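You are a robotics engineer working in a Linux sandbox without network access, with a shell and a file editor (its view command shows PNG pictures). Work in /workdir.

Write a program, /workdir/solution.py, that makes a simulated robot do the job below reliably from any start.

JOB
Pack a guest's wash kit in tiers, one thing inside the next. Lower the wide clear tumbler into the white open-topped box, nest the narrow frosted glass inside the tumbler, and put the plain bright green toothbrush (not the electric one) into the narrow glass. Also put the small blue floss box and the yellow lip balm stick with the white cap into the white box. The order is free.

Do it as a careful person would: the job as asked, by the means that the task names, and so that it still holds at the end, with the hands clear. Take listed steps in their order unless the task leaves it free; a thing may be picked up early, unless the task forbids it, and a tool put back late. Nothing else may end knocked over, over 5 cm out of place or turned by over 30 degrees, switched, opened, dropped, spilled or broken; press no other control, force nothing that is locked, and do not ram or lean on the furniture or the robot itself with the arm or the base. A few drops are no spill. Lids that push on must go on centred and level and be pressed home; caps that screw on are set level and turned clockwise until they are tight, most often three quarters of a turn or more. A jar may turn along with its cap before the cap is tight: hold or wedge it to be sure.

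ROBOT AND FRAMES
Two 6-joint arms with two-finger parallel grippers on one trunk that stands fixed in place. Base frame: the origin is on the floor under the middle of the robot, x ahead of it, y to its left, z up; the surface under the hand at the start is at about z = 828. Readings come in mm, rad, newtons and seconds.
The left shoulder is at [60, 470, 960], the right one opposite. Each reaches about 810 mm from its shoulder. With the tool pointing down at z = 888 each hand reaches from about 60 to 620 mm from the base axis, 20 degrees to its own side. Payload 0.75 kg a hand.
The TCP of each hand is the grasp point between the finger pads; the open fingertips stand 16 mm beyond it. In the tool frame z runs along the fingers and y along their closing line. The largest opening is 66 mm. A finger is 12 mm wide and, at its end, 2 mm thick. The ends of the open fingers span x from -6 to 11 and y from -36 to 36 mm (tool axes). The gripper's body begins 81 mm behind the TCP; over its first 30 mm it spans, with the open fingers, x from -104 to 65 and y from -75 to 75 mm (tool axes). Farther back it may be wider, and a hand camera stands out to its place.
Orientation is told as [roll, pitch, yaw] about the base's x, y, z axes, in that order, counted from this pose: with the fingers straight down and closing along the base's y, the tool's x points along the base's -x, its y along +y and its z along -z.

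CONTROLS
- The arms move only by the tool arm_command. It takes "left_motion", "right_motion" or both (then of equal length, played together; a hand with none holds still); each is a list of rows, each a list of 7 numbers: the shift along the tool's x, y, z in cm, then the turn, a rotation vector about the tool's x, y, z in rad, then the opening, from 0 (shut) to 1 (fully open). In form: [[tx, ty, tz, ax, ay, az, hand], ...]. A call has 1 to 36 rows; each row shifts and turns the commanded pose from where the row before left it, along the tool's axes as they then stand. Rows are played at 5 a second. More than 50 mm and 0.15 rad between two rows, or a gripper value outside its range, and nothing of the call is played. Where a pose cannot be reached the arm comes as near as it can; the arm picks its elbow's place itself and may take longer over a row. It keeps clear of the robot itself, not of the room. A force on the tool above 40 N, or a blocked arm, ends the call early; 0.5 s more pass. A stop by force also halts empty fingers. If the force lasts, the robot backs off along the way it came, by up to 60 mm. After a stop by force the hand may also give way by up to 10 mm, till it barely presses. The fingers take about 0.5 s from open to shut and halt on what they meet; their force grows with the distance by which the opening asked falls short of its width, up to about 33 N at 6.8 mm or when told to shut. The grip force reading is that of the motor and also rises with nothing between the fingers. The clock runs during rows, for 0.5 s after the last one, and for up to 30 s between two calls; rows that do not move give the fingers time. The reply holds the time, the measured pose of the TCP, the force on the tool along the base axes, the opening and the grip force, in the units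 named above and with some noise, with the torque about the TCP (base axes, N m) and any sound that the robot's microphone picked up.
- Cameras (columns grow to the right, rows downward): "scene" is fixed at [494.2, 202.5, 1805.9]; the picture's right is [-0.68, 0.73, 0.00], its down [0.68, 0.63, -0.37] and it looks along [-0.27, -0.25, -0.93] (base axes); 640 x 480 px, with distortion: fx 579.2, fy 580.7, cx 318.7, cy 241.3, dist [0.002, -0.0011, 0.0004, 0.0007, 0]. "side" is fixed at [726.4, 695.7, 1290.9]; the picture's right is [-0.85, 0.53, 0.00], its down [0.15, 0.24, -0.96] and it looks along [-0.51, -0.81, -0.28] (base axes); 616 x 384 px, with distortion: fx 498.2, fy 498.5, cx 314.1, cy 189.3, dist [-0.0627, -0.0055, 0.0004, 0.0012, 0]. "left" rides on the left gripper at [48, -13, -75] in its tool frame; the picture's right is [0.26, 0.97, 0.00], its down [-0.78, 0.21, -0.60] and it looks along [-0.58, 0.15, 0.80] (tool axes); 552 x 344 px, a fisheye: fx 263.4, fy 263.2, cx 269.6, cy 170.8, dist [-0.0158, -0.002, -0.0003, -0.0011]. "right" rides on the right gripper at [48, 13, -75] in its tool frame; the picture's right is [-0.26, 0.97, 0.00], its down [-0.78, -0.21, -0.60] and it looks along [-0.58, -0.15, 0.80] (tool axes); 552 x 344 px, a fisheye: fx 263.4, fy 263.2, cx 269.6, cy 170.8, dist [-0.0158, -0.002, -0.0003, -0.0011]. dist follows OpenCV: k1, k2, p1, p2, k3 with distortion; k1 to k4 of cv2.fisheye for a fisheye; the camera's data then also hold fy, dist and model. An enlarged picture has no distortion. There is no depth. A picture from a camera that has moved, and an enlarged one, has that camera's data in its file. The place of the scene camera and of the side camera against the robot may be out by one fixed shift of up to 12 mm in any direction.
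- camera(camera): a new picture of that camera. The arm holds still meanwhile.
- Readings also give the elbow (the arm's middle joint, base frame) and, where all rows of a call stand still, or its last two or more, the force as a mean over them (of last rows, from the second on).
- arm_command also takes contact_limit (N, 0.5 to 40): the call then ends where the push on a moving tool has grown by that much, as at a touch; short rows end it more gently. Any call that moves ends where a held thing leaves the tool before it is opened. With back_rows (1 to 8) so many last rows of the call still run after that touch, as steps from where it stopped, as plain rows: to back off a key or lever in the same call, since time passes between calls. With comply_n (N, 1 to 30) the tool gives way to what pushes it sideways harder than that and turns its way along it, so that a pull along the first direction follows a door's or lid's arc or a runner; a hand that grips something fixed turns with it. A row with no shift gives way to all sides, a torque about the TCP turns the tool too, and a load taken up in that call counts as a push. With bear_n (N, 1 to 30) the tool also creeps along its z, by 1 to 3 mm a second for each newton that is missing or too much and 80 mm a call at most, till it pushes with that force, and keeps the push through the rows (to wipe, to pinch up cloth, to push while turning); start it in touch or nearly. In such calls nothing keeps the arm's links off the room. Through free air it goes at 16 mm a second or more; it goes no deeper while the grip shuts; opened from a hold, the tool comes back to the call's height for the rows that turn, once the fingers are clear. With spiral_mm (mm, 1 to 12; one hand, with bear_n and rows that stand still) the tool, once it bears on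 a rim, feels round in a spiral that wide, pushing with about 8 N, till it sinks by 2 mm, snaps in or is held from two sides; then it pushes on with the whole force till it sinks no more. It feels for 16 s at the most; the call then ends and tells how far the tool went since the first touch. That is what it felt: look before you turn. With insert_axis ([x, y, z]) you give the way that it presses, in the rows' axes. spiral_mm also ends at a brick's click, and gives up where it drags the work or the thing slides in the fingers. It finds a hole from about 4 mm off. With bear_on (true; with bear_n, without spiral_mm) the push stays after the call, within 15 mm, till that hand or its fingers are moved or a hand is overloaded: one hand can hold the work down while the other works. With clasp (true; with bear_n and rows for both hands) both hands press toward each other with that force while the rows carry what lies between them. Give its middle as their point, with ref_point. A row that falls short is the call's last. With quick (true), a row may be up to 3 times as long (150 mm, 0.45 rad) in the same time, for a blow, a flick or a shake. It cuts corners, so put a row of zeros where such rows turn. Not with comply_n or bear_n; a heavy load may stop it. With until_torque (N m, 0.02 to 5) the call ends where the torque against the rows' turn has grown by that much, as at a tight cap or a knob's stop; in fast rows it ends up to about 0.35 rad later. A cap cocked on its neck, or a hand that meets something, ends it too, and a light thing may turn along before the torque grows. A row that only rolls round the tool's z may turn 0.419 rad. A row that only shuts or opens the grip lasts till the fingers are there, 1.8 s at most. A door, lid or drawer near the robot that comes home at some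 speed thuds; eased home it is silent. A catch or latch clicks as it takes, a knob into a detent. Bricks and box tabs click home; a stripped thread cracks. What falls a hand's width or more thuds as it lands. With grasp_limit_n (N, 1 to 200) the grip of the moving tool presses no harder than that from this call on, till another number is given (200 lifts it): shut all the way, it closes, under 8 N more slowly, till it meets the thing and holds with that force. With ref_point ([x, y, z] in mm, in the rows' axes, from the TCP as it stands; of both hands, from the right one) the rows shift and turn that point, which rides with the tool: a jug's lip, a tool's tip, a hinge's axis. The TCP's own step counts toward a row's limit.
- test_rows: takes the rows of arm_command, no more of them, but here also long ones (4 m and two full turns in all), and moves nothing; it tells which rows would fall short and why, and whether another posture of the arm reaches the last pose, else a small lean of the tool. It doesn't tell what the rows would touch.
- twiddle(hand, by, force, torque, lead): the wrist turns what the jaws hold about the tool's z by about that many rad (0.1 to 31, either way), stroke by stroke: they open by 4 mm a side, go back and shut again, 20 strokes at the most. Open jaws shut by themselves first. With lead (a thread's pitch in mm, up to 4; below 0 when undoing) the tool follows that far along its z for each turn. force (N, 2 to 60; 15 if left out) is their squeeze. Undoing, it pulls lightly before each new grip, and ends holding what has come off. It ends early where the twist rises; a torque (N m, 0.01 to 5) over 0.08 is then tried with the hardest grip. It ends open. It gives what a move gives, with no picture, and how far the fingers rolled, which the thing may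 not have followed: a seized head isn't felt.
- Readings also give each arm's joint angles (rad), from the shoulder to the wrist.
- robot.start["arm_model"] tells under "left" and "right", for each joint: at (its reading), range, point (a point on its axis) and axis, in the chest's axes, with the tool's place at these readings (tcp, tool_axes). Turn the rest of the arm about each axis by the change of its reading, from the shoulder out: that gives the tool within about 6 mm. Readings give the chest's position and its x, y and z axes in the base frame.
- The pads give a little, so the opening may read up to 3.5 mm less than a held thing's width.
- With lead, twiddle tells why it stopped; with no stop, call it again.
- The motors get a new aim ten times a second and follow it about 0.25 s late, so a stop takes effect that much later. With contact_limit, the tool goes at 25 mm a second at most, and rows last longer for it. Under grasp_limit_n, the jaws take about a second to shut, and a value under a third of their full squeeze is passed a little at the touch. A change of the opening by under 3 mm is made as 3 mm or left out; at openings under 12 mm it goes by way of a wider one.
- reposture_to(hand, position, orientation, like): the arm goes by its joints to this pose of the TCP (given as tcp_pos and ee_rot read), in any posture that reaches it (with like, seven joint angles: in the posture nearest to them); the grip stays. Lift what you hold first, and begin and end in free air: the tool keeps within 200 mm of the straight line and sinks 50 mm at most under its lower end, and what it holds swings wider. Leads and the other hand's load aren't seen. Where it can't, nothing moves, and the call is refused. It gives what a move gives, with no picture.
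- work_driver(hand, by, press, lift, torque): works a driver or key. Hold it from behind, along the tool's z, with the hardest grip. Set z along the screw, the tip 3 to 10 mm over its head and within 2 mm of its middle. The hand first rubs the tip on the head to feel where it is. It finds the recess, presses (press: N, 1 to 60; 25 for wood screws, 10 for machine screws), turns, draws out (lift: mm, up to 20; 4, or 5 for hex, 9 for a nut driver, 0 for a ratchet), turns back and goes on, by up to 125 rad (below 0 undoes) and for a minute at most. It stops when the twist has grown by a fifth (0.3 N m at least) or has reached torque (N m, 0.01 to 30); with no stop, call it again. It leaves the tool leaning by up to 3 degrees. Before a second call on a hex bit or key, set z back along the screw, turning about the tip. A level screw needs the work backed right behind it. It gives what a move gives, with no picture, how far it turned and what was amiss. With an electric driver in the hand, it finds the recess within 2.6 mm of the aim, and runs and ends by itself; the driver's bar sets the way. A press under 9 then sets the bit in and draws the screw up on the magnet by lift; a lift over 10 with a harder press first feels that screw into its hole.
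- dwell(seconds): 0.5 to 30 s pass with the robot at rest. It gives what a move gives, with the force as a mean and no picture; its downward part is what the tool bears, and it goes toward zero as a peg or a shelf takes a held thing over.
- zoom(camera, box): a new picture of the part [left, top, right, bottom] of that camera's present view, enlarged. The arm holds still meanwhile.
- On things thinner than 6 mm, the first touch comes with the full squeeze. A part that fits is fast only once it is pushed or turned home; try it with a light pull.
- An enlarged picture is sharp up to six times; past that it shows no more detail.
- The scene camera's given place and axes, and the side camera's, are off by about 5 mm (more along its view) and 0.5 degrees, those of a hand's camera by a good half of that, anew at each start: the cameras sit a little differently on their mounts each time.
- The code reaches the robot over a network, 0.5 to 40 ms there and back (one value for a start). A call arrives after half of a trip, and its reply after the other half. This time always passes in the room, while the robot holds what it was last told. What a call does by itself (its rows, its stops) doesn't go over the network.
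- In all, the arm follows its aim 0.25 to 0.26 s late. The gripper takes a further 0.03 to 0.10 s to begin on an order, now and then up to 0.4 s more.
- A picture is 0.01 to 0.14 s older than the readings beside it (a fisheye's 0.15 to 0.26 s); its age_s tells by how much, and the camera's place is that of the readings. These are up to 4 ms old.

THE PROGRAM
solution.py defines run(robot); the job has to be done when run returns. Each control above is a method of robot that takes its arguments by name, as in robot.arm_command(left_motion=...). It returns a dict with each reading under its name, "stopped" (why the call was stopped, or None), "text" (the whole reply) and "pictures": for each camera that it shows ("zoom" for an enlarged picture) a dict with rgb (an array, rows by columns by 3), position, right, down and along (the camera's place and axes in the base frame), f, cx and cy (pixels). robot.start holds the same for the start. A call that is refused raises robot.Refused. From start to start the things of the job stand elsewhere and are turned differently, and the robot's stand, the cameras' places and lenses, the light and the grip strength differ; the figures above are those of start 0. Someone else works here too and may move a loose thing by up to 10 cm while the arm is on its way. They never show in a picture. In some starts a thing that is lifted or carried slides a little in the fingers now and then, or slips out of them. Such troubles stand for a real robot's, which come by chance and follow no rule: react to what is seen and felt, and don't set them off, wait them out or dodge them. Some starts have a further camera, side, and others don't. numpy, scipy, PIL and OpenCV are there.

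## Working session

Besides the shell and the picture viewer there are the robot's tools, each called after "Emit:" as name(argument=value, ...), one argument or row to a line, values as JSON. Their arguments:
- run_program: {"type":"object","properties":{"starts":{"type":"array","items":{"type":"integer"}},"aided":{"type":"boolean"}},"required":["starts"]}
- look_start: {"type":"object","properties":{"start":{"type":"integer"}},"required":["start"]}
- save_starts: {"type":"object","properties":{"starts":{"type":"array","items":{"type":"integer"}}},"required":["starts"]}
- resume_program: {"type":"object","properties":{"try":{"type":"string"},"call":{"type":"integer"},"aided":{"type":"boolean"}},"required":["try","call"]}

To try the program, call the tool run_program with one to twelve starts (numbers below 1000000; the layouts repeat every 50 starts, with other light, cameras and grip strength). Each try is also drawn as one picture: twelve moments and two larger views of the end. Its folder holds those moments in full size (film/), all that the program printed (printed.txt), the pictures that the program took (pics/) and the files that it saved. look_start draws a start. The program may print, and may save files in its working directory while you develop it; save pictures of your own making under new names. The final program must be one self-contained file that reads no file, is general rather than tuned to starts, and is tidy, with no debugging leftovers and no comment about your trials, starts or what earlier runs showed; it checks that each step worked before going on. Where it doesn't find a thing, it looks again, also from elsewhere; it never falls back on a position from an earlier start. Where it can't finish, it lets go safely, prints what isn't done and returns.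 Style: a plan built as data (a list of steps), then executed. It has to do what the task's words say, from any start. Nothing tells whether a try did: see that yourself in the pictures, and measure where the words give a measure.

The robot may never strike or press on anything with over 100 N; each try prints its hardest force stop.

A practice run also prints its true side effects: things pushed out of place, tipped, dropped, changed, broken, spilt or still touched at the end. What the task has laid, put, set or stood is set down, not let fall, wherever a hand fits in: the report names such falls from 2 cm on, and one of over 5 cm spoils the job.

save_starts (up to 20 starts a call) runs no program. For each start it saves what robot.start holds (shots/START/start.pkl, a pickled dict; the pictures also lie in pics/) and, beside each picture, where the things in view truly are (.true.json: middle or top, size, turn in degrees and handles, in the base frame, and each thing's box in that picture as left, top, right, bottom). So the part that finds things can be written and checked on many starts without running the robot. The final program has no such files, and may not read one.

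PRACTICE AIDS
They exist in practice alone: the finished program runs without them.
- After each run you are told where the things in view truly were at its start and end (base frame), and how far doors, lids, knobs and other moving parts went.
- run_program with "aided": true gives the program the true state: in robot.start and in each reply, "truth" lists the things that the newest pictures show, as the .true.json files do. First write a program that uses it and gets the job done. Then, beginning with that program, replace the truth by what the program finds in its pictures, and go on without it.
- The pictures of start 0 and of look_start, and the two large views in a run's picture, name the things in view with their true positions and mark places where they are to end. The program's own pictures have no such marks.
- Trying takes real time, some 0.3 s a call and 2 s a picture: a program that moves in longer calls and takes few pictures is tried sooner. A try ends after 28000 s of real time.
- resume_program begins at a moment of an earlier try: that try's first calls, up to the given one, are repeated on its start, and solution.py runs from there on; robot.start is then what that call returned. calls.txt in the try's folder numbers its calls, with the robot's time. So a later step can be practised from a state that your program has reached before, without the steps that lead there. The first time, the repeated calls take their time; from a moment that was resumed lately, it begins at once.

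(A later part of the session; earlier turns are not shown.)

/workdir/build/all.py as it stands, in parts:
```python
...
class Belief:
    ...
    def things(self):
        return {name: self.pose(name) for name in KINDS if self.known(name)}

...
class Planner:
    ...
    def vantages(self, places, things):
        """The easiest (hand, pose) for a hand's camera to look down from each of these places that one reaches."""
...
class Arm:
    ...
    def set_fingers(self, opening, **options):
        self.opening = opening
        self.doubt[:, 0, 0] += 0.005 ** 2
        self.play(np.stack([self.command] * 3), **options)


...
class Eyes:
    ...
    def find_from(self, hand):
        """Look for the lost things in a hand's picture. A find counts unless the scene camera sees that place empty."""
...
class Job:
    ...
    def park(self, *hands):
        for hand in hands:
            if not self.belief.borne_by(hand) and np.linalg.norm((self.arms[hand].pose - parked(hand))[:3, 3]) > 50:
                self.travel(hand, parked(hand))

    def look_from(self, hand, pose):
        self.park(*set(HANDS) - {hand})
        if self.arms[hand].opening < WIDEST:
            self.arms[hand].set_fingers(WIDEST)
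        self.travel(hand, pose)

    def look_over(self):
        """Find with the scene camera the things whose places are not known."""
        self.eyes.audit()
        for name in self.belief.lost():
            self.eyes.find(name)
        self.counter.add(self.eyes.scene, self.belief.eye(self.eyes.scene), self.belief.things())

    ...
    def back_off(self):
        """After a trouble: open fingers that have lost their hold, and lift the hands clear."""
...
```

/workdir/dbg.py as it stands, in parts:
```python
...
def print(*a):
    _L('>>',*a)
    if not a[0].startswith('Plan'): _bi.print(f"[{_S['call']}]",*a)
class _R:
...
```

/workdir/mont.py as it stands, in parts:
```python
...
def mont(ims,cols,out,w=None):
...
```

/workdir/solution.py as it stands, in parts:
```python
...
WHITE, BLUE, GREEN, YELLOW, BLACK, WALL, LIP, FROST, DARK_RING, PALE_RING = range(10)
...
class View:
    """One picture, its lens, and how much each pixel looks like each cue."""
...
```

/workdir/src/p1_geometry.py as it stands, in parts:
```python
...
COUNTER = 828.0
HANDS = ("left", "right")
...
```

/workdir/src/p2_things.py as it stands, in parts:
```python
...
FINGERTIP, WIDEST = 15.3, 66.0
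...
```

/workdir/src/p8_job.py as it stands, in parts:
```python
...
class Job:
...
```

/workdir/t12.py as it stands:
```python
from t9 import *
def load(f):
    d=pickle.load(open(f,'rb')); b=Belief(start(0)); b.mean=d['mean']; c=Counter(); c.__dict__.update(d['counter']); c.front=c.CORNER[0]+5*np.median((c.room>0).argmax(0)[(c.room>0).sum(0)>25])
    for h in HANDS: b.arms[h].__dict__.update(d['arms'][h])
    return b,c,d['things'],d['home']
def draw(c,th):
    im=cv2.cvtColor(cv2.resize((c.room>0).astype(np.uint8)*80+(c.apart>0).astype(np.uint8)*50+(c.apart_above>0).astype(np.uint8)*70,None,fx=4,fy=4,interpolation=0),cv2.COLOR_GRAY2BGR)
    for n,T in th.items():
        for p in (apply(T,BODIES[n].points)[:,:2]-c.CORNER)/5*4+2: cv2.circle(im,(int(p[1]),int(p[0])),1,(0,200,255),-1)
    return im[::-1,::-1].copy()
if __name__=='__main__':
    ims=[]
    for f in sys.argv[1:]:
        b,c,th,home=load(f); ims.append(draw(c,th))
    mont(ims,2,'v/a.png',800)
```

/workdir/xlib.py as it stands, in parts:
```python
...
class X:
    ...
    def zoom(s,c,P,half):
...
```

```bash
cd /workdir; sed -n 291,540p src/p8_job.py; cat dbg.py build.py inj.py | head -170
```

```text
        self.held = replace(move, grip=invert(self.origin) @ arm.pose)
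        arm.glide(shift(z=rise) @ arm.pose)
        self.check_hold()
        self.eyes.glance(move.hand, name)

    def holds(self):
        return self.arms[self.held.hand].width > max(0.8, self.held.grips.width * 0.6 - 1.5)

    def check_hold(self):
        if not self.holds():
            raise Trouble(f"the {KINDS[self.held.name].title} has left the fingers")

    def aim(self, step):
        """The target for the held thing as it now sits in the fingers, in its holder's frame."""
        hand, things = self.held.hand, self.belief.things()
        grips = replace(self.held.grips, poses=invert(self.load(hand).pose)[None], cost=np.zeros(1))
        targets = step.poses(things)[:, None] @ grips.turns
        cost = self.planner.leaving(step, hand, grips, things)[..., 0] + extent(step_of(invert(self.held.target) @ targets)) / 60
        if not np.isfinite(cost).any():
            raise Trouble(f"there is no room to {step.words}")
        self.held.target = targets[np.unravel_index(cost.argmin(), cost.shape)]
        return invert(self.belief.frame(step.holder)) @ self.held.target

    def place(self, step):
        """Set the held thing down, let go and draw the hand back."""
        move, belief, name = self.held, self.belief, step.name
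        arm, watched = self.arms[move.hand], [name] + ["box"] * bool(step.holder)
        target = self.aim(step)

        def above(z):
            return shift(z=z) @ belief.frame(step.holder) @ target @ invert(self.load(move.hand).pose)

        rise = rise_of(name, move.target, belief.things())
        if step.holder and not inside(name, belief.things(), "box"):
            self.carry_low(move.hand, above(rise + 6))
        try:
            self.travel(move.hand, above(rise + 6), *watched)
        except Overload:
            if name == "box" and self.free_below():
                self.set_down(self.landed(), None)
            raise
        self.watch()
        if name == "box":    # it needs no fine aim, and is too heavy for a stretched arm to draw back in
            return self.set_down(self.landed(), None)
        for _ in range(2):
            belief.loosen(name, spread(1.5, 2))
            seen = self.eyes.glance(move.hand, *watched)
            self.check_hold()
            arm.settle(above(rise), KINDS[name].height * 0.7)
        if step.holder:
            if "box" not in seen:
                self.eyes.give_up("box")
            if arm.lower(above(rise - OVER - 14), 10) > 7:
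                raise Trouble(f"the {KINDS[name].title} caught on a rim")
            arm.settle(above(rise - OVER - 24))
        self.set_down(above(0), step.holder)

    def landed(self):
        """The hand's pose once the held thing rests on the counter straight below it."""
        arm = self.arms[self.held.hand]
        pose = arm.pose @ self.load(arm.hand).pose
        return shift(z=resting(self.held.name, pose, None, {})[Z, 3] - pose[Z, 3]) @ arm.pose

    def free_below(self):
        name, things = self.held.name, self.belief.things()
        others = apart_from(things, name, *contents(name, things))
        return clearance(BODIES[name], resting(name, things[name], None, things)[None], others, self.counter)[0] > 0

    def set_down(self, pose, holder):
        """Lower the hand to about this pose, until the held thing bears, and let go."""
        arm, name = self.arms[self.held.hand], self.held.name
        short = arm.lower(shift(z=8) @ pose, 25) + 8
        if short < 15:
            short = arm.lower(shift(z=-8) @ pose, 5, landing=True) - 8
        if short > 30:    # less may mean that it has slid down in the fingers
            raise Trouble(f"the {KINDS[name].title} did not go all the way down")
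        self.check_hold()
        self.let_go(holder)

    def let_go(self, holder, fallen=False):
        move, belief = self.held, self.belief
        arm, name = self.arms[move.hand], move.name
        pose, leaning = resting(name, belief.pose(name), holder, belief.things()), name == "brush" and holder
        arm.set_fingers(WIDEST if leaning else move.grips.loose if holder else move.grips.ready)
        belief.put(name, pose, spread((8, 8, 1), (9, 9, 50)) if leaning else on_level(4, 5), holder)
        self.held = None
        if leaning:    # going up, a finger would lift it by its head
            arm.glide(arm.pose @ shift(z=-65))
        else:
            arm.glide(above_free(arm.pose, belief.things()))
        if name not in self.eyes.glance(move.hand, name) and not self.eyes.tinted(name, move.hand):
            self.park(move.hand)
            self.eyes.view("scene")
            self.confirm(name, fallen)

    def confirm(self, name, fallen=False):
        """Make sure that a thing shows where it was put or, if its holder hides it, that it is not beside that.

        The brush stands out of its holder, so it has to show; and so has a thing that was not felt to land.
        """
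        sighting = self.eyes.closely(name)
        if sighting.seen:
            return
        bearer, place = self.belief.anchors[name].bearer, self.belief.pose(name)[:2, 3]
        self.eyes.find(name, place - 170, place + 170)
        if self.belief.anchors[name].bearer != bearer:
            raise Trouble(f"the {KINDS[name].title} did not stay where it was put")
        if (fallen or name == "brush") and (sighting.missing or name in COLOURS) and not self.shows_inside(name):
            self.belief.forget(name)
            raise Trouble(f"the {KINDS[name].title} does not show where it should be")

    def shows_inside(self, name):
        """Whether a thing's colour shows in its holder, to the scene camera or to a hand's from over the box's corners."""
        shows, things = self.eyes.tinted(name, "scene"), self.belief.things()
        if name in COLOURS and inside(name, things):
            corners = np.stack(combos([-55, 55], [-60, 60], [350 if inside("brush", things) else 270]), 1)
            for hand, pose in self.planner.vantages(apply(things["box"], corners), things):
                if not shows:
                    self.look_from(hand, pose)
                    shows = self.eyes.tinted(name, hand)
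            self.park(*HANDS)
        return shows

    def do(self, step):
        move = self.planner.move(step, self.belief.things())
        if move is None:
            raise Trouble(f"no hand can {step.words}")
        self.failures.append((move.name, move.hand, self.belief.pose(move.name) @ move.grip))
        self.pick(move)
        self.place(step)
        self.failures.pop()

    def back_off(self):
        """After a trouble: open fingers that have lost their hold, and lift the hands clear."""
        belief = self.belief
        if self.held and not self.holds():
            move, things = self.held, belief.things()
            holder = move.step.holder if move.step.holder in things else None
            if holder and inside(move.name, {**things, move.name: resting(move.name, things[move.name], holder, things)}):
                self.let_go(holder, fallen=True)
            else:
                self.held = None
                belief.forget(move.name)
                self.arms[move.hand].set_fingers(min(WIDEST, max(move.grips.loose, self.arms[move.hand].width + 6)))
        for hand, arm in self.arms.items():
            name = self.load(hand).name
            if name:
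                pose = belief.pose(name)
                rise = rise_of(name, pose, belief.things())
                if name != "box" and (rise > LIFT or pose[Z, 3] < COUNTER + rise / 2):
                    arm.glide(shift(z=rise) @ arm.pose)
            elif arm.pose[Z, 3] < COUNTER + 150:
                arm.glide(above_free(arm.pose, belief.things()))

    def unload(self):
        """Stand the held thing on a free place, or put it back while another thing's place is not known."""
        name = self.held.name
        if self.belief.lost() and name != "box" or not stands(self.origin):
            self.held.target = self.origin
            self.held.step = setting(name, self.origin, f"put the {KINDS[name].title} back")
        else:
            self.held.step = self.planner.aside(name, self.belief.things())
        self.place(self.held.step)

    def plan(self):
        """The list of steps that are left, for the things that have been found; failing that, for as many as can be packed."""
        things = self.belief.things()
        if self.belief.lost() and (self.vain_searches < SEARCHES or "box" not in things):
            raise Trouble("not found: " + ", ".join(KINDS[name].title for name in self.belief.lost()))
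        failed = [name for name, *_ in self.failures]
        usable = {name for name in things if failed.count(name) < FAILURES or inside(name, things) or name == "box"}
        todo = [name for name in HOLDERS if not inside(name, things) and usable >= {name, *holders_of(name)}]
        but_one = [[name for name in todo if stuck not in [name, *holders_of(name)]] for stuck in todo[::-1]]
        for caution, names in [(1, todo)] + [(0, names) for names in [todo, *but_one, []]]:
            plan = Planner(self.belief, self.counter, caution, self.failures).plan(things, self.belief.pose("home"), names)
            if plan is not None:
                return plan
        return []

    def attempt(self):
        """Set right what a trouble has left, then plan what remains and do it. Returns whether there was any step to do."""
        self.back_off()
        self.survey()
        if self.held:
            self.held.retries += 1
            if self.held.retries == 1 and not self.belief.lost():
                self.place(self.held.step)
            else:
                self.unload()
            self.survey()
        plan = self.plan()
        print("Plan:", "; ".join(step.words for step in plan))
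        for step in plan:
            self.do(step)
        self.park(*HANDS)
        self.watch()
        for name in self.belief.things():
            self.confirm(name)
        return bool(plan)

    def withdraw(self):
        """Set down whatever is held, if need be on what lies straight below it, and clear the hands."""
        with contextlib.suppress(Trouble):
            self.back_off()
            if self.held:
                self.unload()
        with contextlib.suppress(Trouble):
            if self.held:
                self.arms[self.held.hand].lower(shift(z=-5) @ self.landed(), 10)
                self.let_go(None)
        with contextlib.suppress(Trouble):
            self.back_off()
            self.park(*HANDS)

    def undone(self):
        things = self.belief.things()
        left = [packing(name, 1).words for name in HOLDERS if not inside(name, things)]
        in_place = "box" in things and at_home(things["box"], self.belief.pose("home"))
        return left if in_place else left + ["leave the white box in its place"]


def above_free(pose, things):
    """The pose straight above this one at which the fingertips are clear of what stands under them."""
    tops = [(pose_ @ KINDS[name].middle)[Z, 3] * 2 - pose_[Z, 3] for name, pose_ in things.items()
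            if np.linalg.norm((pose_ @ KINDS[name].middle)[:2, 3] - pose[:2, 3]) < max(KINDS[name].half) + 25]
    return shift(z=max([pose[Z, 3] + LIFT] + [top + FINGERTIP + 15 for top in tops]) - pose[Z, 3]) @ pose


def run(robot):
    job = Job(robot)
    for _ in range(ATTEMPTS):
        try:
            if not job.attempt() or not job.undone():
                break
        except (Trouble, robot.Refused) as trouble:
            print("Trouble:", trouble)
    else:
        job.withdraw()
    print("Not done: " + "; ".join(job.undone()) if job.undone() else "The wash kit is packed.")
import time as _time, traceback as _tb, builtins as _bi
_TN={'box':'brush box','tumbler':'rinsing cup','glass':'toothbrush glass','floss':'floss box','balm':'lip balm','brush':'toothbrush'}
_log=open('log.txt','w'); _S={'n':0,'T':{},'call':0,'t':0,'pic':0}
np.set_printoptions(suppress=True,precision=1,linewidth=200)
def _L(*a): _bi.print(f"[{_S['call']} {_S['t']:.0f}s]",*a,file=_log,flush=True)
def print(*a):
    _L('>>',*a)
    if not a[0].startswith('Plan'): _bi.print(f"[{_S['call']}]",*a)
class _R:
    def __init__(s,r): s.r=r; s.start=r.start if all(h in r.start['pictures'] for h in HANDS) else {**r.start,'pictures':{h:r.camera(camera=h)['pictures'][h] for h in HANDS}}; s.Refused=r.Refused
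    def __getattr__(s,k):
        def f(**kw):
            r=getattr(s.r,k)(**kw); _S['call']+=1; _S['t']=r.get('clock',_S['t']); _S['T']={t['name']:t for t in r.get('truth',[])} or _S['T']
            if k=='arm_command':
                h='left' if 'left_motion' in kw else 'right'; _S['F']=r[h+'_contact_force']
                if np.linalg.norm(_S['F'])>33: _L('  force',_S['F'],'bend',r[h+'_joint angles'][3])
                if r['stopped']: _L('STOP',r['stopped'],r[h+'_tcp_pos'],'w',r[h+'_gripper_width'])
                for line in r['text'].split('\n'):
                    if any(w in line for w in ('sound','heard','thud','short','reach')): _L('TEXT',line[:200])
            return r
        return f
def _fmt(S): return ' '.join(f"{n[:3]}:{s.clear:.1f}/{s.support:.2f}{'' if s.seen else '!' if s.missing else '?'}" for n,s in S.items() if s.clear>.2)
_fit=Belief.fit
def _fit2(b,v,names,hunt=True):
    before={n:(invert(b.eye(v))@b.pose(n)@KINDS[n].middle)[:3,3] for n in names if n in KINDS}
    S=_fit(b,v,names,hunt)
    if 'fingers' in names: return S
    jump=max([np.linalg.norm((invert(b.eye(v))@b.pose(n)@KINDS[n].middle)[:3,3]-p) for n,p in before.items() if S[n].seen]+[0])
    k=2 if v.camera!='scene' else 1
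    im=cv2.resize(np.ascontiguousarray(v.lens['rgb'][...,::-1]),None,fx=k,fy=k,interpolation=cv2.INTER_CUBIC)
    for n,T in zip(names,b.relative(v,names,b.mean)):
        t=v.trace(outline_of(n,b.pose(n)),T[None],b.walls(v,n)); o,f=v.edges(t,2)
        for p,c,ff,oo in zip(t.pixel,t.clear,f,o):
            if abs(p).max()<5000: cv2.circle(im,tuple(int(a) for a in np.round((p+.5)*k-.5)),k,(0,255,255) if ff and abs(oo)<1.2 else (0,0,255) if c else (255,128,0),-1)
    cv2.imwrite(f"f{_S['call']:03d}.jpg",im,[cv2.IMWRITE_JPEG_QUALITY,80])
    held=[n for n in names if b.anchors[n].bearer in HANDS]; x=''
    for n in held:
        T=b.pose(n); t=_S['T'].get(_TN[n]); x+=f" held {(T@KINDS[n].middle)[:3,3]} tilt {np.arccos(np.clip(T[2,2],-1,1))/DEG:.1f}"+(f" true {t['centre']} {t['tilt']}" if t else '')
    _L('  fit',v.camera[0],_fmt(S),f'jump {jump:.1f}',x); return S
Belief.fit=_fit2
def _wrap(cls,name,before=None,after=None):
    old=getattr(cls,name)
    def new(s,*a,**k):
        if before: before(s,*a,**k)
        r=old(s,*a,**k)
        if after: after(s,r,*a,**k)
        return r
    setattr(cls,name,new)
_wrap(Job,'pick',lambda s,m:_L('PICK',m.name,m.hand,f'lean {np.arccos(-m.grip[2,2])/DEG:.0f} cost {m.cost:.1f} from',s.belief.pose(m.name)[:3,3],'to',m.target[:3,3]))
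_wrap(Job,'let_go',lambda s,h,**k:_L('LETGO',s.held.name,s.belief.pose(s.held.name)[:3,3]))
_wrap(Job,'carry_low',None,lambda s,r,h,p:_L('  low until',s.arms[h].pose[:3,3],'of',p[:3,3]))
_wrap(Job,'place',lambda s,st:_L('PLACE',st.words))
_wrap(Arm,'lower',None,lambda s,r,pose,*a,**k:_L('  lower',(s.pose-pose)[:3,3],'F',_S['F']))
_wrap(Arm,'settle',None,lambda s,r,pose,*a,**k:_L('  settle',(s.pose-pose)[:3,3],f"{np.linalg.norm(step_of(invert(pose)@s.pose)[3:])/DEG:.1f}"))
_wrap(Arm,'set_fingers',None,lambda s,r,o,**k:_L('  fingers',o,'->',s.width))
import pickle as _pk
def _dump(s,things,home,todo):
    _pk.dump(dict(mean=s.belief.mean,counter=s.counter.__dict__,things=things,home=home,arms={h:a.__dict__ for h,a in s.belief.arms.items()}),open(f"plan{_S['call']:03d}.pkl",'wb'))
_wrap(Planner,'plan',_dump)
_run=run
def run(robot):
    t0=_time.time()
    try: _run(_R(robot))
    finally: _L('END real %.0f cpu %.0f'%(_time.time()-t0,_time.process_time()))
import glob,sys
src=''.join(open(f).read() for f in sorted(glob.glob('/workdir/src/p*.py')))
open('/workdir/solution.py','w').write(src+''.join('\n\n'+open(f).read() for f in sys.argv[1:]))
# practice only: drop things on purpose to exercise the recovery
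_J={}; _DROP={'balm':1}
_wrap(Job,'place',lambda s,st:_J.update(job=s,step=st))
_wrap(Eyes,'tinted',None,lambda s,r,n,c:_L('>> tinted',n,c,r))
_pass=Arm.pass_through
def _pass2(s,path,pace,touching):
    job=_J.get('job'); name=job and job.held and job.held.hand==s.hand and job.held.name
    if name in _DROP and touching and _J['step'].name==name and _J['step'].holder:
        _DROP.pop(name); _L('>> INJECT',name,s.belief.pose(name)[:3,3])
        s.set_fingers(min(WIDEST,s.width+9)); s.set_fingers(0); raise Trouble('dropped')
    return _pass(s,path,pace,touching)
Arm.pass_through=_pass2
```

```bash
cd /workdir; ls runs/043_start47; wc -l runs/043_start47/calls.txt; grep -n -i "left the" runs/043_start47/calls.txt | cut -c1-200; cut -c1-170 runs/043_start47/calls.txt | sed -n 95,175p
```

```text
calls.txt
film.png
printed.txt
solution.py
345 runs/043_start47/calls.txt
95 182.3 s zoom
96 184.3 s arm_command
97 188.2 s arm_command
98 188.2 s camera
99 191.0 s arm_command
100 191.0 s camera
101 192.4 s arm_command
102 192.4 s camera
103 193.9 s arm_command
104 195.4 s arm_command
105 196.5 s arm_command
106 197.8 s arm_command
107 199.1 s arm_command
108 199.1 s camera
109 202.8 s arm_command
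110 204.1 s arm_command
111 208.2 s arm_command
112 208.2 s camera
113 210.4 s arm_command
114 214.3 s arm_command
115 218.2 s arm_command
116 218.2 s camera
117 220.9 s arm_command
118 220.9 s camera
119 225.9 s arm_command
120 230.4 s arm_command
121 230.5 s camera
122 234.9 s arm_command
123 234.9 s camera
124 241.1 s arm_command
125 241.1 s camera
126 246.8 s arm_command
127 246.8 s camera
128 250.2 s arm_command
129 253.5 s arm_command
130 253.5 s camera
131 258.3 s arm_command
132 258.3 s camera
133 264.6 s arm_command
134 264.6 s camera
135 270.7 s arm_command
136 270.7 s camera
137 274.1 s arm_command
138 274.1 s camera
139 278.7 s arm_command
140 282.6 s arm_command
141 282.6 s camera
142 285.1 s arm_command
143 285.1 s camera
144 290.0 s arm_command
145 294.5 s arm_command
146 294.5 s camera
147 299.0 s arm_command
148 299.0 s camera
149 305.0 s arm_command
150 305.0 s camera
151 311.0 s arm_command
152 311.0 s camera
153 314.4 s arm_command
154 317.7 s arm_command
155 317.7 s camera
156 322.6 s arm_command
157 322.6 s camera
158 328.7 s arm_command
159 328.7 s camera
160 334.7 s arm_command
161 334.7 s camera
162 337.8 s arm_command
163 343.4 s camera
164 344.8 s arm_command
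165 348.7 s arm_command
166 352.6 s arm_command
167 352.6 s camera
168 354.4 s arm_command
169 354.4 s camera
170 355.6 s arm_command
171 356.7 s arm_command
172 357.8 s arm_command
173 358.9 s arm_command
174 359.0 s camera
175 360.4 s arm_command
```

```bash
cd /workdir; cat > ex1.py <<'E'
def run(robot):
    r=_R(robot); job=Job(r); b=job.belief
    job.arms['left'].set_fingers(WIDEST)
    job.back_off(); job.park(*HANDS); job.look_over()
    print('T',[t for t in r.camera(camera='scene')['truth'] if t['name']=='rinsing cup'])
    r.zoom(camera='scene',box=[440,380,573,480])
    for hand,pose in job.planner.vantages([(379+dx,400+dy,COUNTER+z) for dx,dy,z in ((-60,60,370),(-60,-60,370),(60,0,300),(0,0,260))],b.things()):
        job.look_from(hand,pose); job.eyes.find_from(hand)
        print('T',_S['T'].get('rinsing cup'))
    _pk.dump(b.mean,open('mean.pkl','wb'))
E
python3 build.py dbg.py ex1.py
```

```text
(no output)
```

Emit:
resume_program(
  try="043_start47",
  call=112,
  aided=true,
)

```text
start 47: the program ran to its end; ended at 258 s after 28 calls; force stops 0; side effects: brush box was pushed out of place; picture: runs/044_start47/film.png
truly, at the start (base frame, mm): rinsing cup middle [461.0, 146.0, 874.0], turned 84.0 degrees; brush box middle [574.0, -14.0, 890.0], turned 108.0 degrees; toothbrush glass middle [480.0, -170.0, 881.0], turned -161.0 degrees; toothbrush middle [334.0, -120.0, 833.0], turned -90.0 degrees; floss box middle [313.0, 54.0, 853.0], turned 75.0 degrees; lip balm middle [380.0, -210.0, 856.0], turned -90.0 degrees; lip balm cap middle [380.0, -210.0, 881.0], turned -90.0 degrees; cleaning sponge middle [600.0, 140.0, 843.0]; soap dispenser pump middle [688.0, 170.0, 988.0], slid to -0.0 (shut 0.0, open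 14.0)
truly, at the end (base frame, mm): rinsing cup middle [379.0, 400.0, 866.0], turned 46.0 degrees; brush box middle [401.0, 179.0, 890.0], turned 169.0 degrees; toothbrush glass middle [480.0, -170.0, 881.0], turned -161.0 degrees; toothbrush middle [334.0, -120.0, 833.0], turned -90.0 degrees; floss box middle [313.0, 54.0, 853.0], turned 75.0 degrees; lip balm middle [380.0, -210.0, 856.0], turned -90.0 degrees; ultraviolet box start button middle [563.0, 290.0, 861.0], slid to -0.0 (shut 0.0, open 3.0); ultraviolet box middle [616.0, 370.0, 853.0], turned -90.0 degrees; ultraviolet box lid middle [634.0, 370.0, 885.0], turned to -0.0 degrees (shut 0.0, open 100.0); cleaning sponge middle [600.0, 140.0, 843.0]; battery tester middle [630.0, 570.0, 848.0], turned -84.0 degrees; soap dispenser pump middle [688.0, 170.0, 988.0], slid to -0.0 (shut 0.0, open 14.0); lip balm cap middle [380.0, -210.0, 881.0], turned -90.0 degrees; soap dispenser middle [700.0, 170.0, 895.0], turned -90.0 degrees
truly, parts that move: soap dispenser pump slides from 0 (shut) to 14 (open) mm: -0 at the start, -0 to -0 on the way, -0 at the end; ultraviolet box start button slides from 0 (shut) to 3 (open) mm: -0 at the start, -0 to -0 on the way, -0 at the end; ultraviolet box lid turns from 0 (shut) to 100 (open) degrees: -0 at the start, -0 to -0 on the way, -0 at the end; battery tester test button slides from 0 (shut) to 3 (open) mm: -0 at the start, -0 to -0 on the way, -0 at the end
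[12] T [{'name': 'rinsing cup', 'centre': [379.0, 400.0, 866.0], 'size': [80.0, 78.0, 92.0], 'yaw': 46.0, 'tilt': 87, 'foot_top_z': [815.0, 916.0]}]
[16] T {'name': 'rinsing cup', 'centre': [379.0, 400.0, 866.0], 'size': [80.0, 78.0, 92.0], 'yaw': 46.0, 'tilt': 87, 'foot_top_z': [815.0, 916.0]}
[18] T {'name': 'rinsing cup', 'centre': [379.0, 400.0, 866.0], 'size': [80.0, 78.0, 92.0], 'yaw': 46.0, 'tilt': 87, 'foot_top_z': [815.0, 916.0]}
[22] T {'name': 'rinsing cup', 'centre': [379.0, 400.0, 866.0], 'size': [80.0, 78.0, 92.0], 'yaw': 46.0, 'tilt': 87, 'foot_top_z': [815.0, 916.0]}
[26] T {'name': 'rinsing cup', 'centre': [379.0, 400.0, 866.0], 'size': [80.0, 78.0, 92.0], 'yaw': 46.0, 'tilt': 87, 'foot_top_z': [815.0, 916.0]}
```

```bash
cd /workdir; python3 build.py; ls runs/044_start47 runs/044_start47/pics runs/044_start47/film; cat mont.py
```

```text
runs/044_start47:
calls.txt
f003.jpg
f004.jpg
f006.jpg
f009.jpg
f011.jpg
f016.jpg
f018.jpg
f022.jpg
f026.jpg
film
film.png
log.txt
mean.pkl
pics
printed.txt
solution.py

runs/044_start47/film:
00_0s.png
01_17s.png
02_31s.png
03_53s.png
04_98s.png
05_110s.png
06_141s.png
07_157s.png
08_191s.png
09_210s.png
10_226s.png
11_258s.png

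runs/044_start47/pics:
135_scene.json
135_scene.png
136_left.json
136_left.png
137_right.json
137_right.png
139_scene.json
139_scene.png
140_zoom.json
140_zoom.png
141_zoom.json
141_zoom.png
142_zoom.json
142_zoom.png
143_zoom.json
143_zoom.png
144_zoom.json
144_zoom.png
145_zoom.json
145_zoom.png
146_zoom.json
146_zoom.png
147_zoom.json
147_zoom.png
148_zoom.json
148_zoom.png
149_scene.json
149_scene.png
150_zoom.json
150_zoom.png
153_left.json
153_left.png
156_left.json
156_left.png
161_left.json
161_left.png
166_left.json
166_left.png
import sys,cv2,numpy as np
def mont(ims,cols,out,w=None):
    if w: ims=[cv2.resize(i,(w,int(i.shape[0]*w/i.shape[1])),interpolation=cv2.INTER_AREA if w<i.shape[1] else cv2.INTER_CUBIC) for i in ims]
    H=max(i.shape[0] for i in ims);W=max(i.shape[1] for i in ims)
    rows=(len(ims)+cols-1)//cols
    m=np.zeros((H*rows,W*cols,3),np.uint8)
    for k,i in enumerate(ims):
        if i.ndim==2: i=cv2.cvtColor(i,cv2.COLOR_GRAY2BGR)
        m[k//cols*H:k//cols*H+i.shape[0],k%cols*W:k%cols*W+i.shape[1]]=i
    cv2.imwrite(out,m)
if __name__=='__main__':
    out,cols,w=sys.argv[1],int(sys.argv[2]),int(sys.argv[3])
    ims=[]
    for f in sys.argv[4:]:
        i=cv2.imread(f); cv2.putText(i,f.split('/')[-1][:-4],(5,18),0,0.6,(0,255,255),2); ims.append(i)
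    mont(ims,cols,out,w or None)
```

```bash
cd /workdir; P=runs/044_start47/pics; python3 mont.py v/m.png 2 700 $P/149_scene.png $P/150_zoom.png $P/153_left.png $P/156_left.png $P/161_left.png $P/166_left.png
```

```text
(no output)
```

View /workdir/v/m.png

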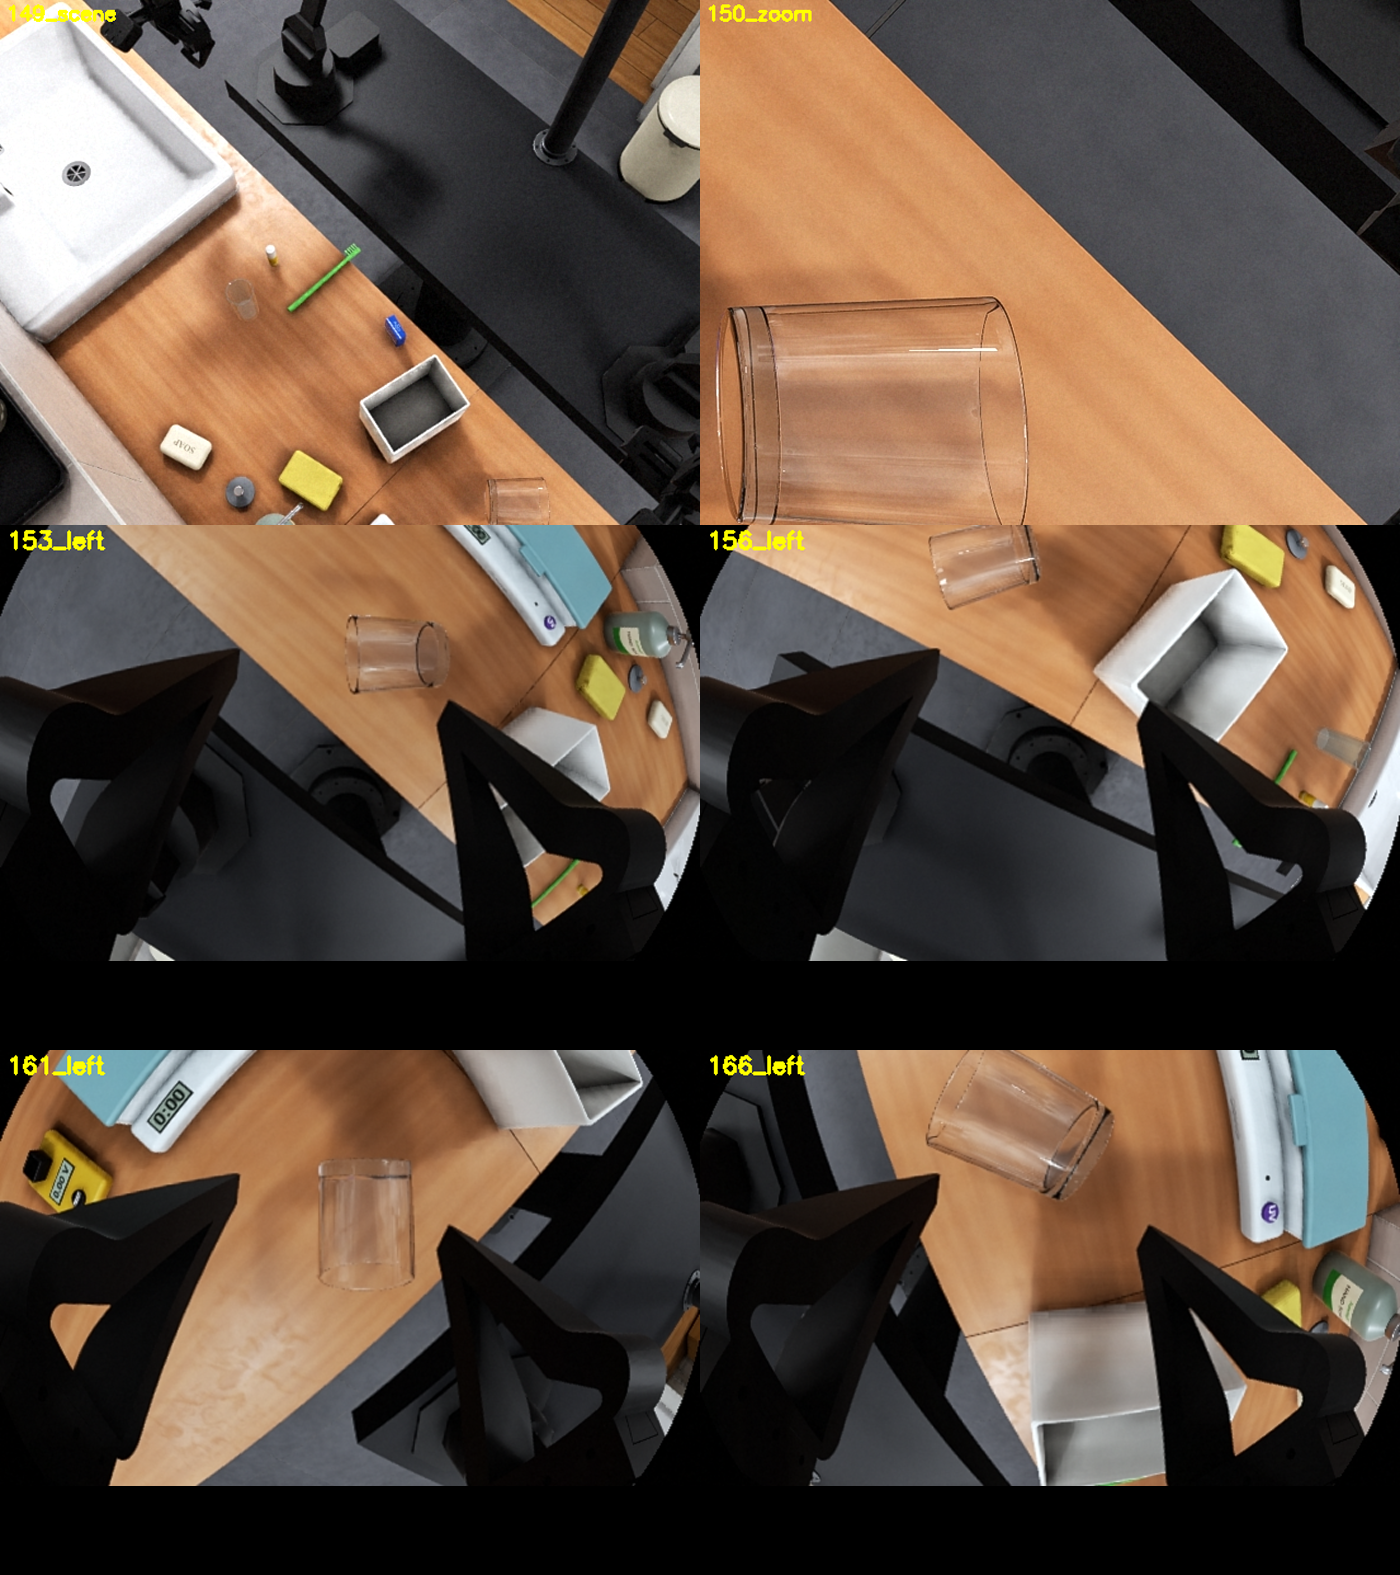

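```bash
cd /workdir; cat > t33.py <<'E'
import json,cv2,numpy as np,sys
from solution import *
from mont import mont
def load(p):
    d=json.load(open(p+'.json')); d['rgb']=cv2.imread(p+'.png')[...,::-1]; return d
if __name__=='__main__':
    P='runs/044_start47/pics/'; ims=[]
    for f,(x,y,s) in (('149_scene',(473,440,40)),('153_left',(312,102,55)),('161_left',(288,138,65)),('166_left',(252,70,80))):
        v=View('x',load(P+f)); H=v.height
        crop=lambda a:cv2.resize(a[max(0,y-s):y+s,x-s:x+s],(400,400),interpolation=cv2.INTER_CUBIC)
        ims.append(crop(np.ascontiguousarray(v.lens['rgb'][...,::-1])))
        for c in (FROST,DARK_RING):
            a=crop(v.cues[c*H:(c+1)*H]); ims.append(np.clip(128+(a-np.median(a))*(35 if c==FROST else 90),0,255).astype(np.uint8))
    mont(ims,3,'v/m.png')
E
python3 t33.py; cat runs/044_start47/pics/153_left.json; ls runs/042_start165 | head -100 | tr '\n' ' '
```

```text
{"position": [320.0, 460.5, 1199.8], "right": [0.6881, -0.7205, 0.0853], "down": [-0.7087, -0.6422, 0.2923], "along": [-0.1558, -0.2616, -0.9525], "f": 263.4, "cx": 269.6, "cy": 170.8, "fy": 263.2, "dist": [-0.0158, -0.002, -0.0003, -0.0011], "model": "fisheye", "age_s": 0.221}calls.txt f004.jpg f005.jpg f008.jpg f010.jpg f012.jpg f013.jpg f015.jpg f017.jpg f019.jpg f021.jpg f024.jpg f026.jpg f028.jpg f030.jpg f033.jpg f036.jpg f037.jpg f039.jpg f040.jpg f042.jpg f043.jpg f050.jpg f051.jpg f053.jpg f054.jpg f057.jpg f058.jpg f065.jpg f066.jpg f068.jpg f069.jpg f072.jpg f074.jpg f076.jpg f082.jpg f086.jpg f087.jpg f088.jpg f089.jpg f092.jpg f093.jpg f094.jpg f097.jpg f098.jpg f099.jpg f115.jpg f119.jpg f121.jpg f123.jpg f129.jpg f132.jpg f133.jpg f134.jpg f137.jpg f138.jpg f142.jpg f143.jpg f160.jpg f166.jpg f167.jpg f169.jpg f170.jpg f172.jpg f173.jpg f179.jpg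 f180.jpg f182.jpg f183.jpg f186.jpg f187.jpg f188.jpg f190.jpg f199.jpg f205.jpg f207.jpg f212.jpg f218.jpg f223.jpg f224.jpg f227.jpg f228.jpg f230.jpg f231.jpg f249.jpg f254.jpg f256.jpg f258.jpg f264.jpg f265.jpg f267.jpg f270.jpg f272.jpg f282.jpg f288.jpg f290.jpg f293.jpg f299.jpg f303.jpg f304.jpg 
```

View /workdir/v/m.png

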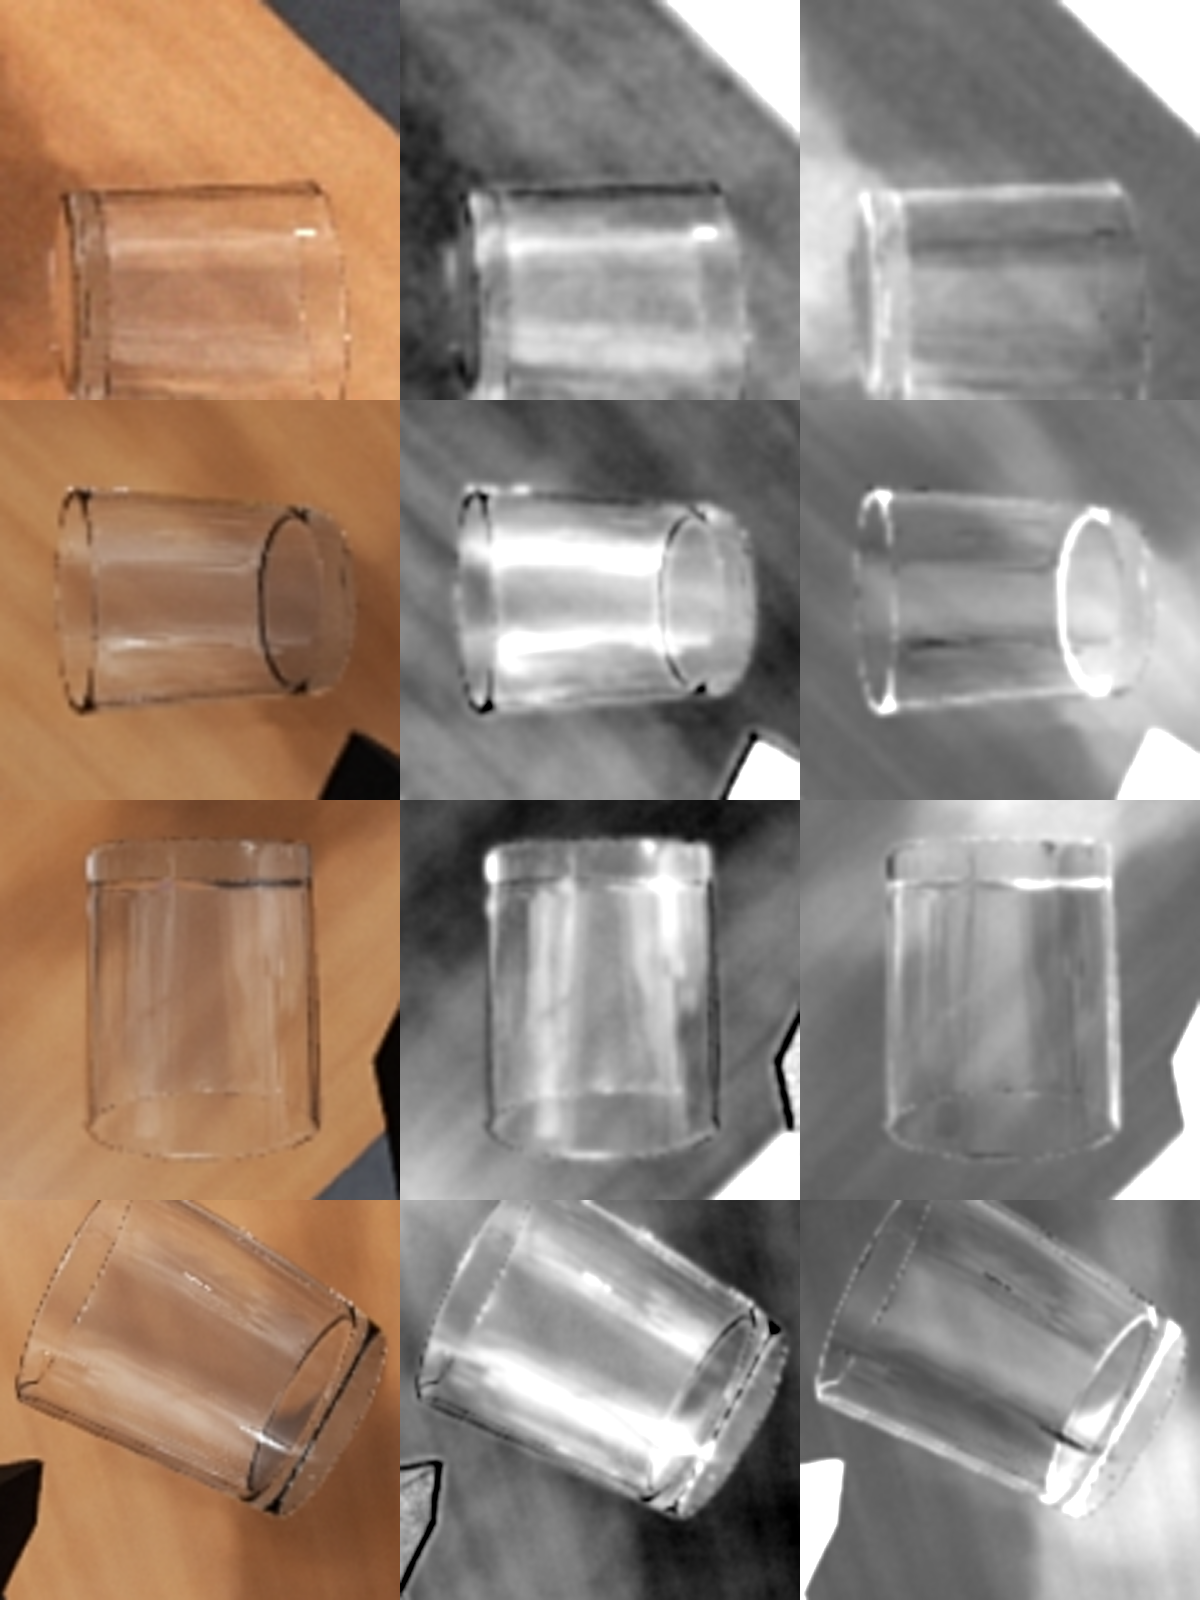

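```bash
cd /workdir; cat > t34.py <<'E'
from t33 import *
P='runs/044_start47/pics/'; ims=[]
for f,(x,y,s) in (('149_scene',(473,430,50)),('150_zoom',(240,240,240)),('153_left',(312,102,65)),('161_left',(288,138,75)),('166_left',(252,80,80))):
    v=View('x',load(P+f)); H=v.height
    crop=lambda a:cv2.resize(a[max(0,y-s):y+s,x-s:x+s],(300,300),interpolation=cv2.INTER_CUBIC)
    shade=np.log(v.rgb.max(2)+15); lum=np.log(v.rgb.mean(2)+15); K=cv2.getStructuringElement(cv2.MORPH_ELLIPSE,(5,5))
    a=np.maximum(cv2.morphologyEx(shade,cv2.MORPH_BLACKHAT,K),cv2.morphologyEx(shade,cv2.MORPH_TOPHAT,K))
    b=np.maximum(cv2.morphologyEx(lum,cv2.MORPH_BLACKHAT,K),cv2.morphologyEx(lum,cv2.MORPH_TOPHAT,K))
    L=np.log(v.rgb+15); c=np.abs(L-cv2.medianBlur(L,5)).max(2)
    c=cv2.GaussianBlur(c,(0,0),.8)*2
    ims+= [crop(np.ascontiguousarray(v.lens['rgb'][...,::-1]))]+[np.clip(crop(q)*255/0.08,0,255).astype(np.uint8) for q in (a,b,c)]
mont(ims,4,'v/m.png')
E
python3 t34.py
```

```text
(no output)
```

View /workdir/v/m.png

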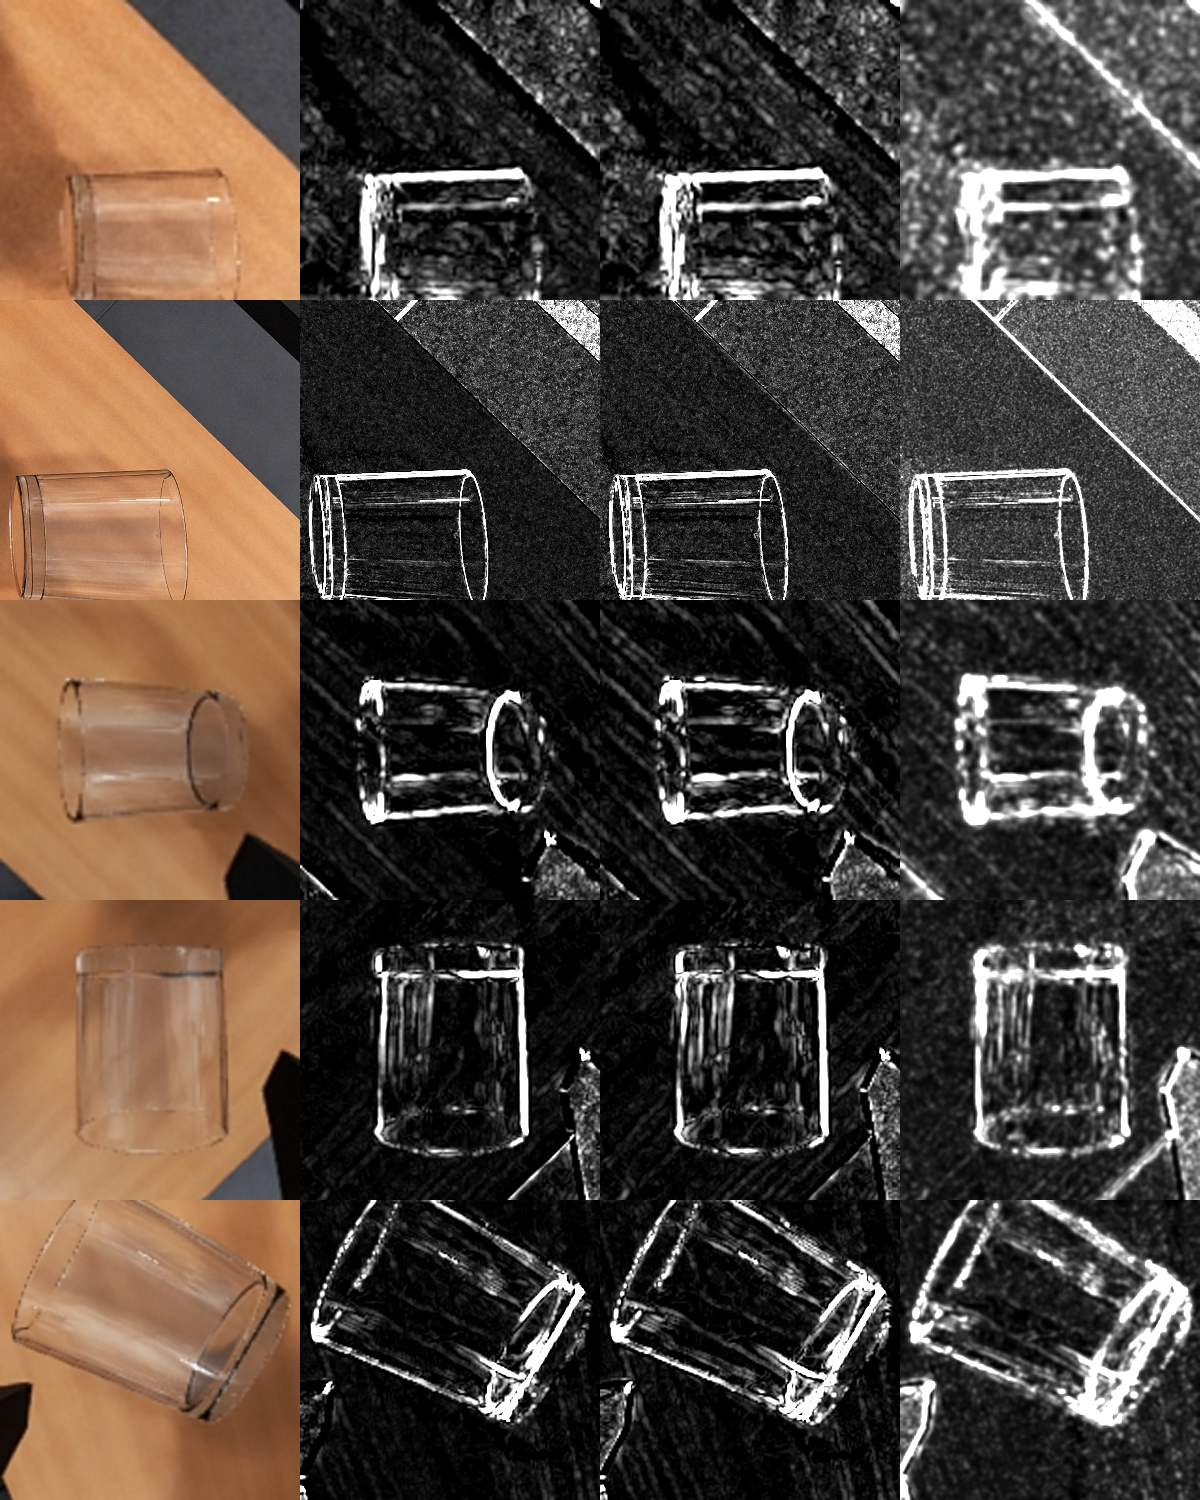

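```bash
cd /workdir; cat sub.py; ls runs/042_start165/*.pkl runs/042_start13*/*.pkl | head -20; grep -l plan.*pkl t*.py; cat t30.py | head -40
```

```text
def sub(p,*pairs):
    s=open(p).read()
    for a,b in pairs:
        assert s.count(a)==1,(p,a,s.count(a))
        s=s.replace(a,b)
    open(p,'w').write(s)
runs/042_start132/plan030.pkl
runs/042_start133/plan031.pkl
runs/042_start134/plan032.pkl
runs/042_start135/plan031.pkl
runs/042_start136/plan030.pkl
runs/042_start137/plan028.pkl
runs/042_start138/plan029.pkl
runs/042_start138/plan435.pkl
runs/042_start139/plan030.pkl
runs/042_start139/plan346.pkl
runs/042_start165/plan031.pkl
runs/042_start165/plan411.pkl
t20.py
t25.py
t30.py
t31.py
from t12 import *
def pic(f):
    d=json.load(open(f[:-4]+'.json')); d['rgb']=cv2.imread(f)[...,::-1].copy(); return d
R='runs/025_start79/'
b,c,th,home=load(R+'plan028.pkl')
S=start(0)
for h in HANDS: b.take(h,S['pictures'][h])
b.cov*=0.02
for f in sorted(glob.glob(R+'pics/1[4-6]*.png')):
    cam=f.split('_')[-1][:-4]
    if int(f.split('/')[-1][:3])<145: continue
    v=b.take('scene' if cam=='zoom' else cam,pic(f))
    if cam in HANDS: b.opening[cam]=15
    for share,pose in scan(v,b.eye(v),KINDS['box'],*SEARCH,COUNTER)[:3]:
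        st=b.state(); b.put('box',pose,on_level(30,15)); s=b.fit(v,['box'],hunt=False)['box']; p=place_of(b.pose('box')); b.restore(st)
        print(f.split('/')[-1],f'{share:.2f}',p[:2].round(),round(p[2]/DEG%180),f'clear {s.clear:.2f} support {s.support:.2f} n {s.count}')
```

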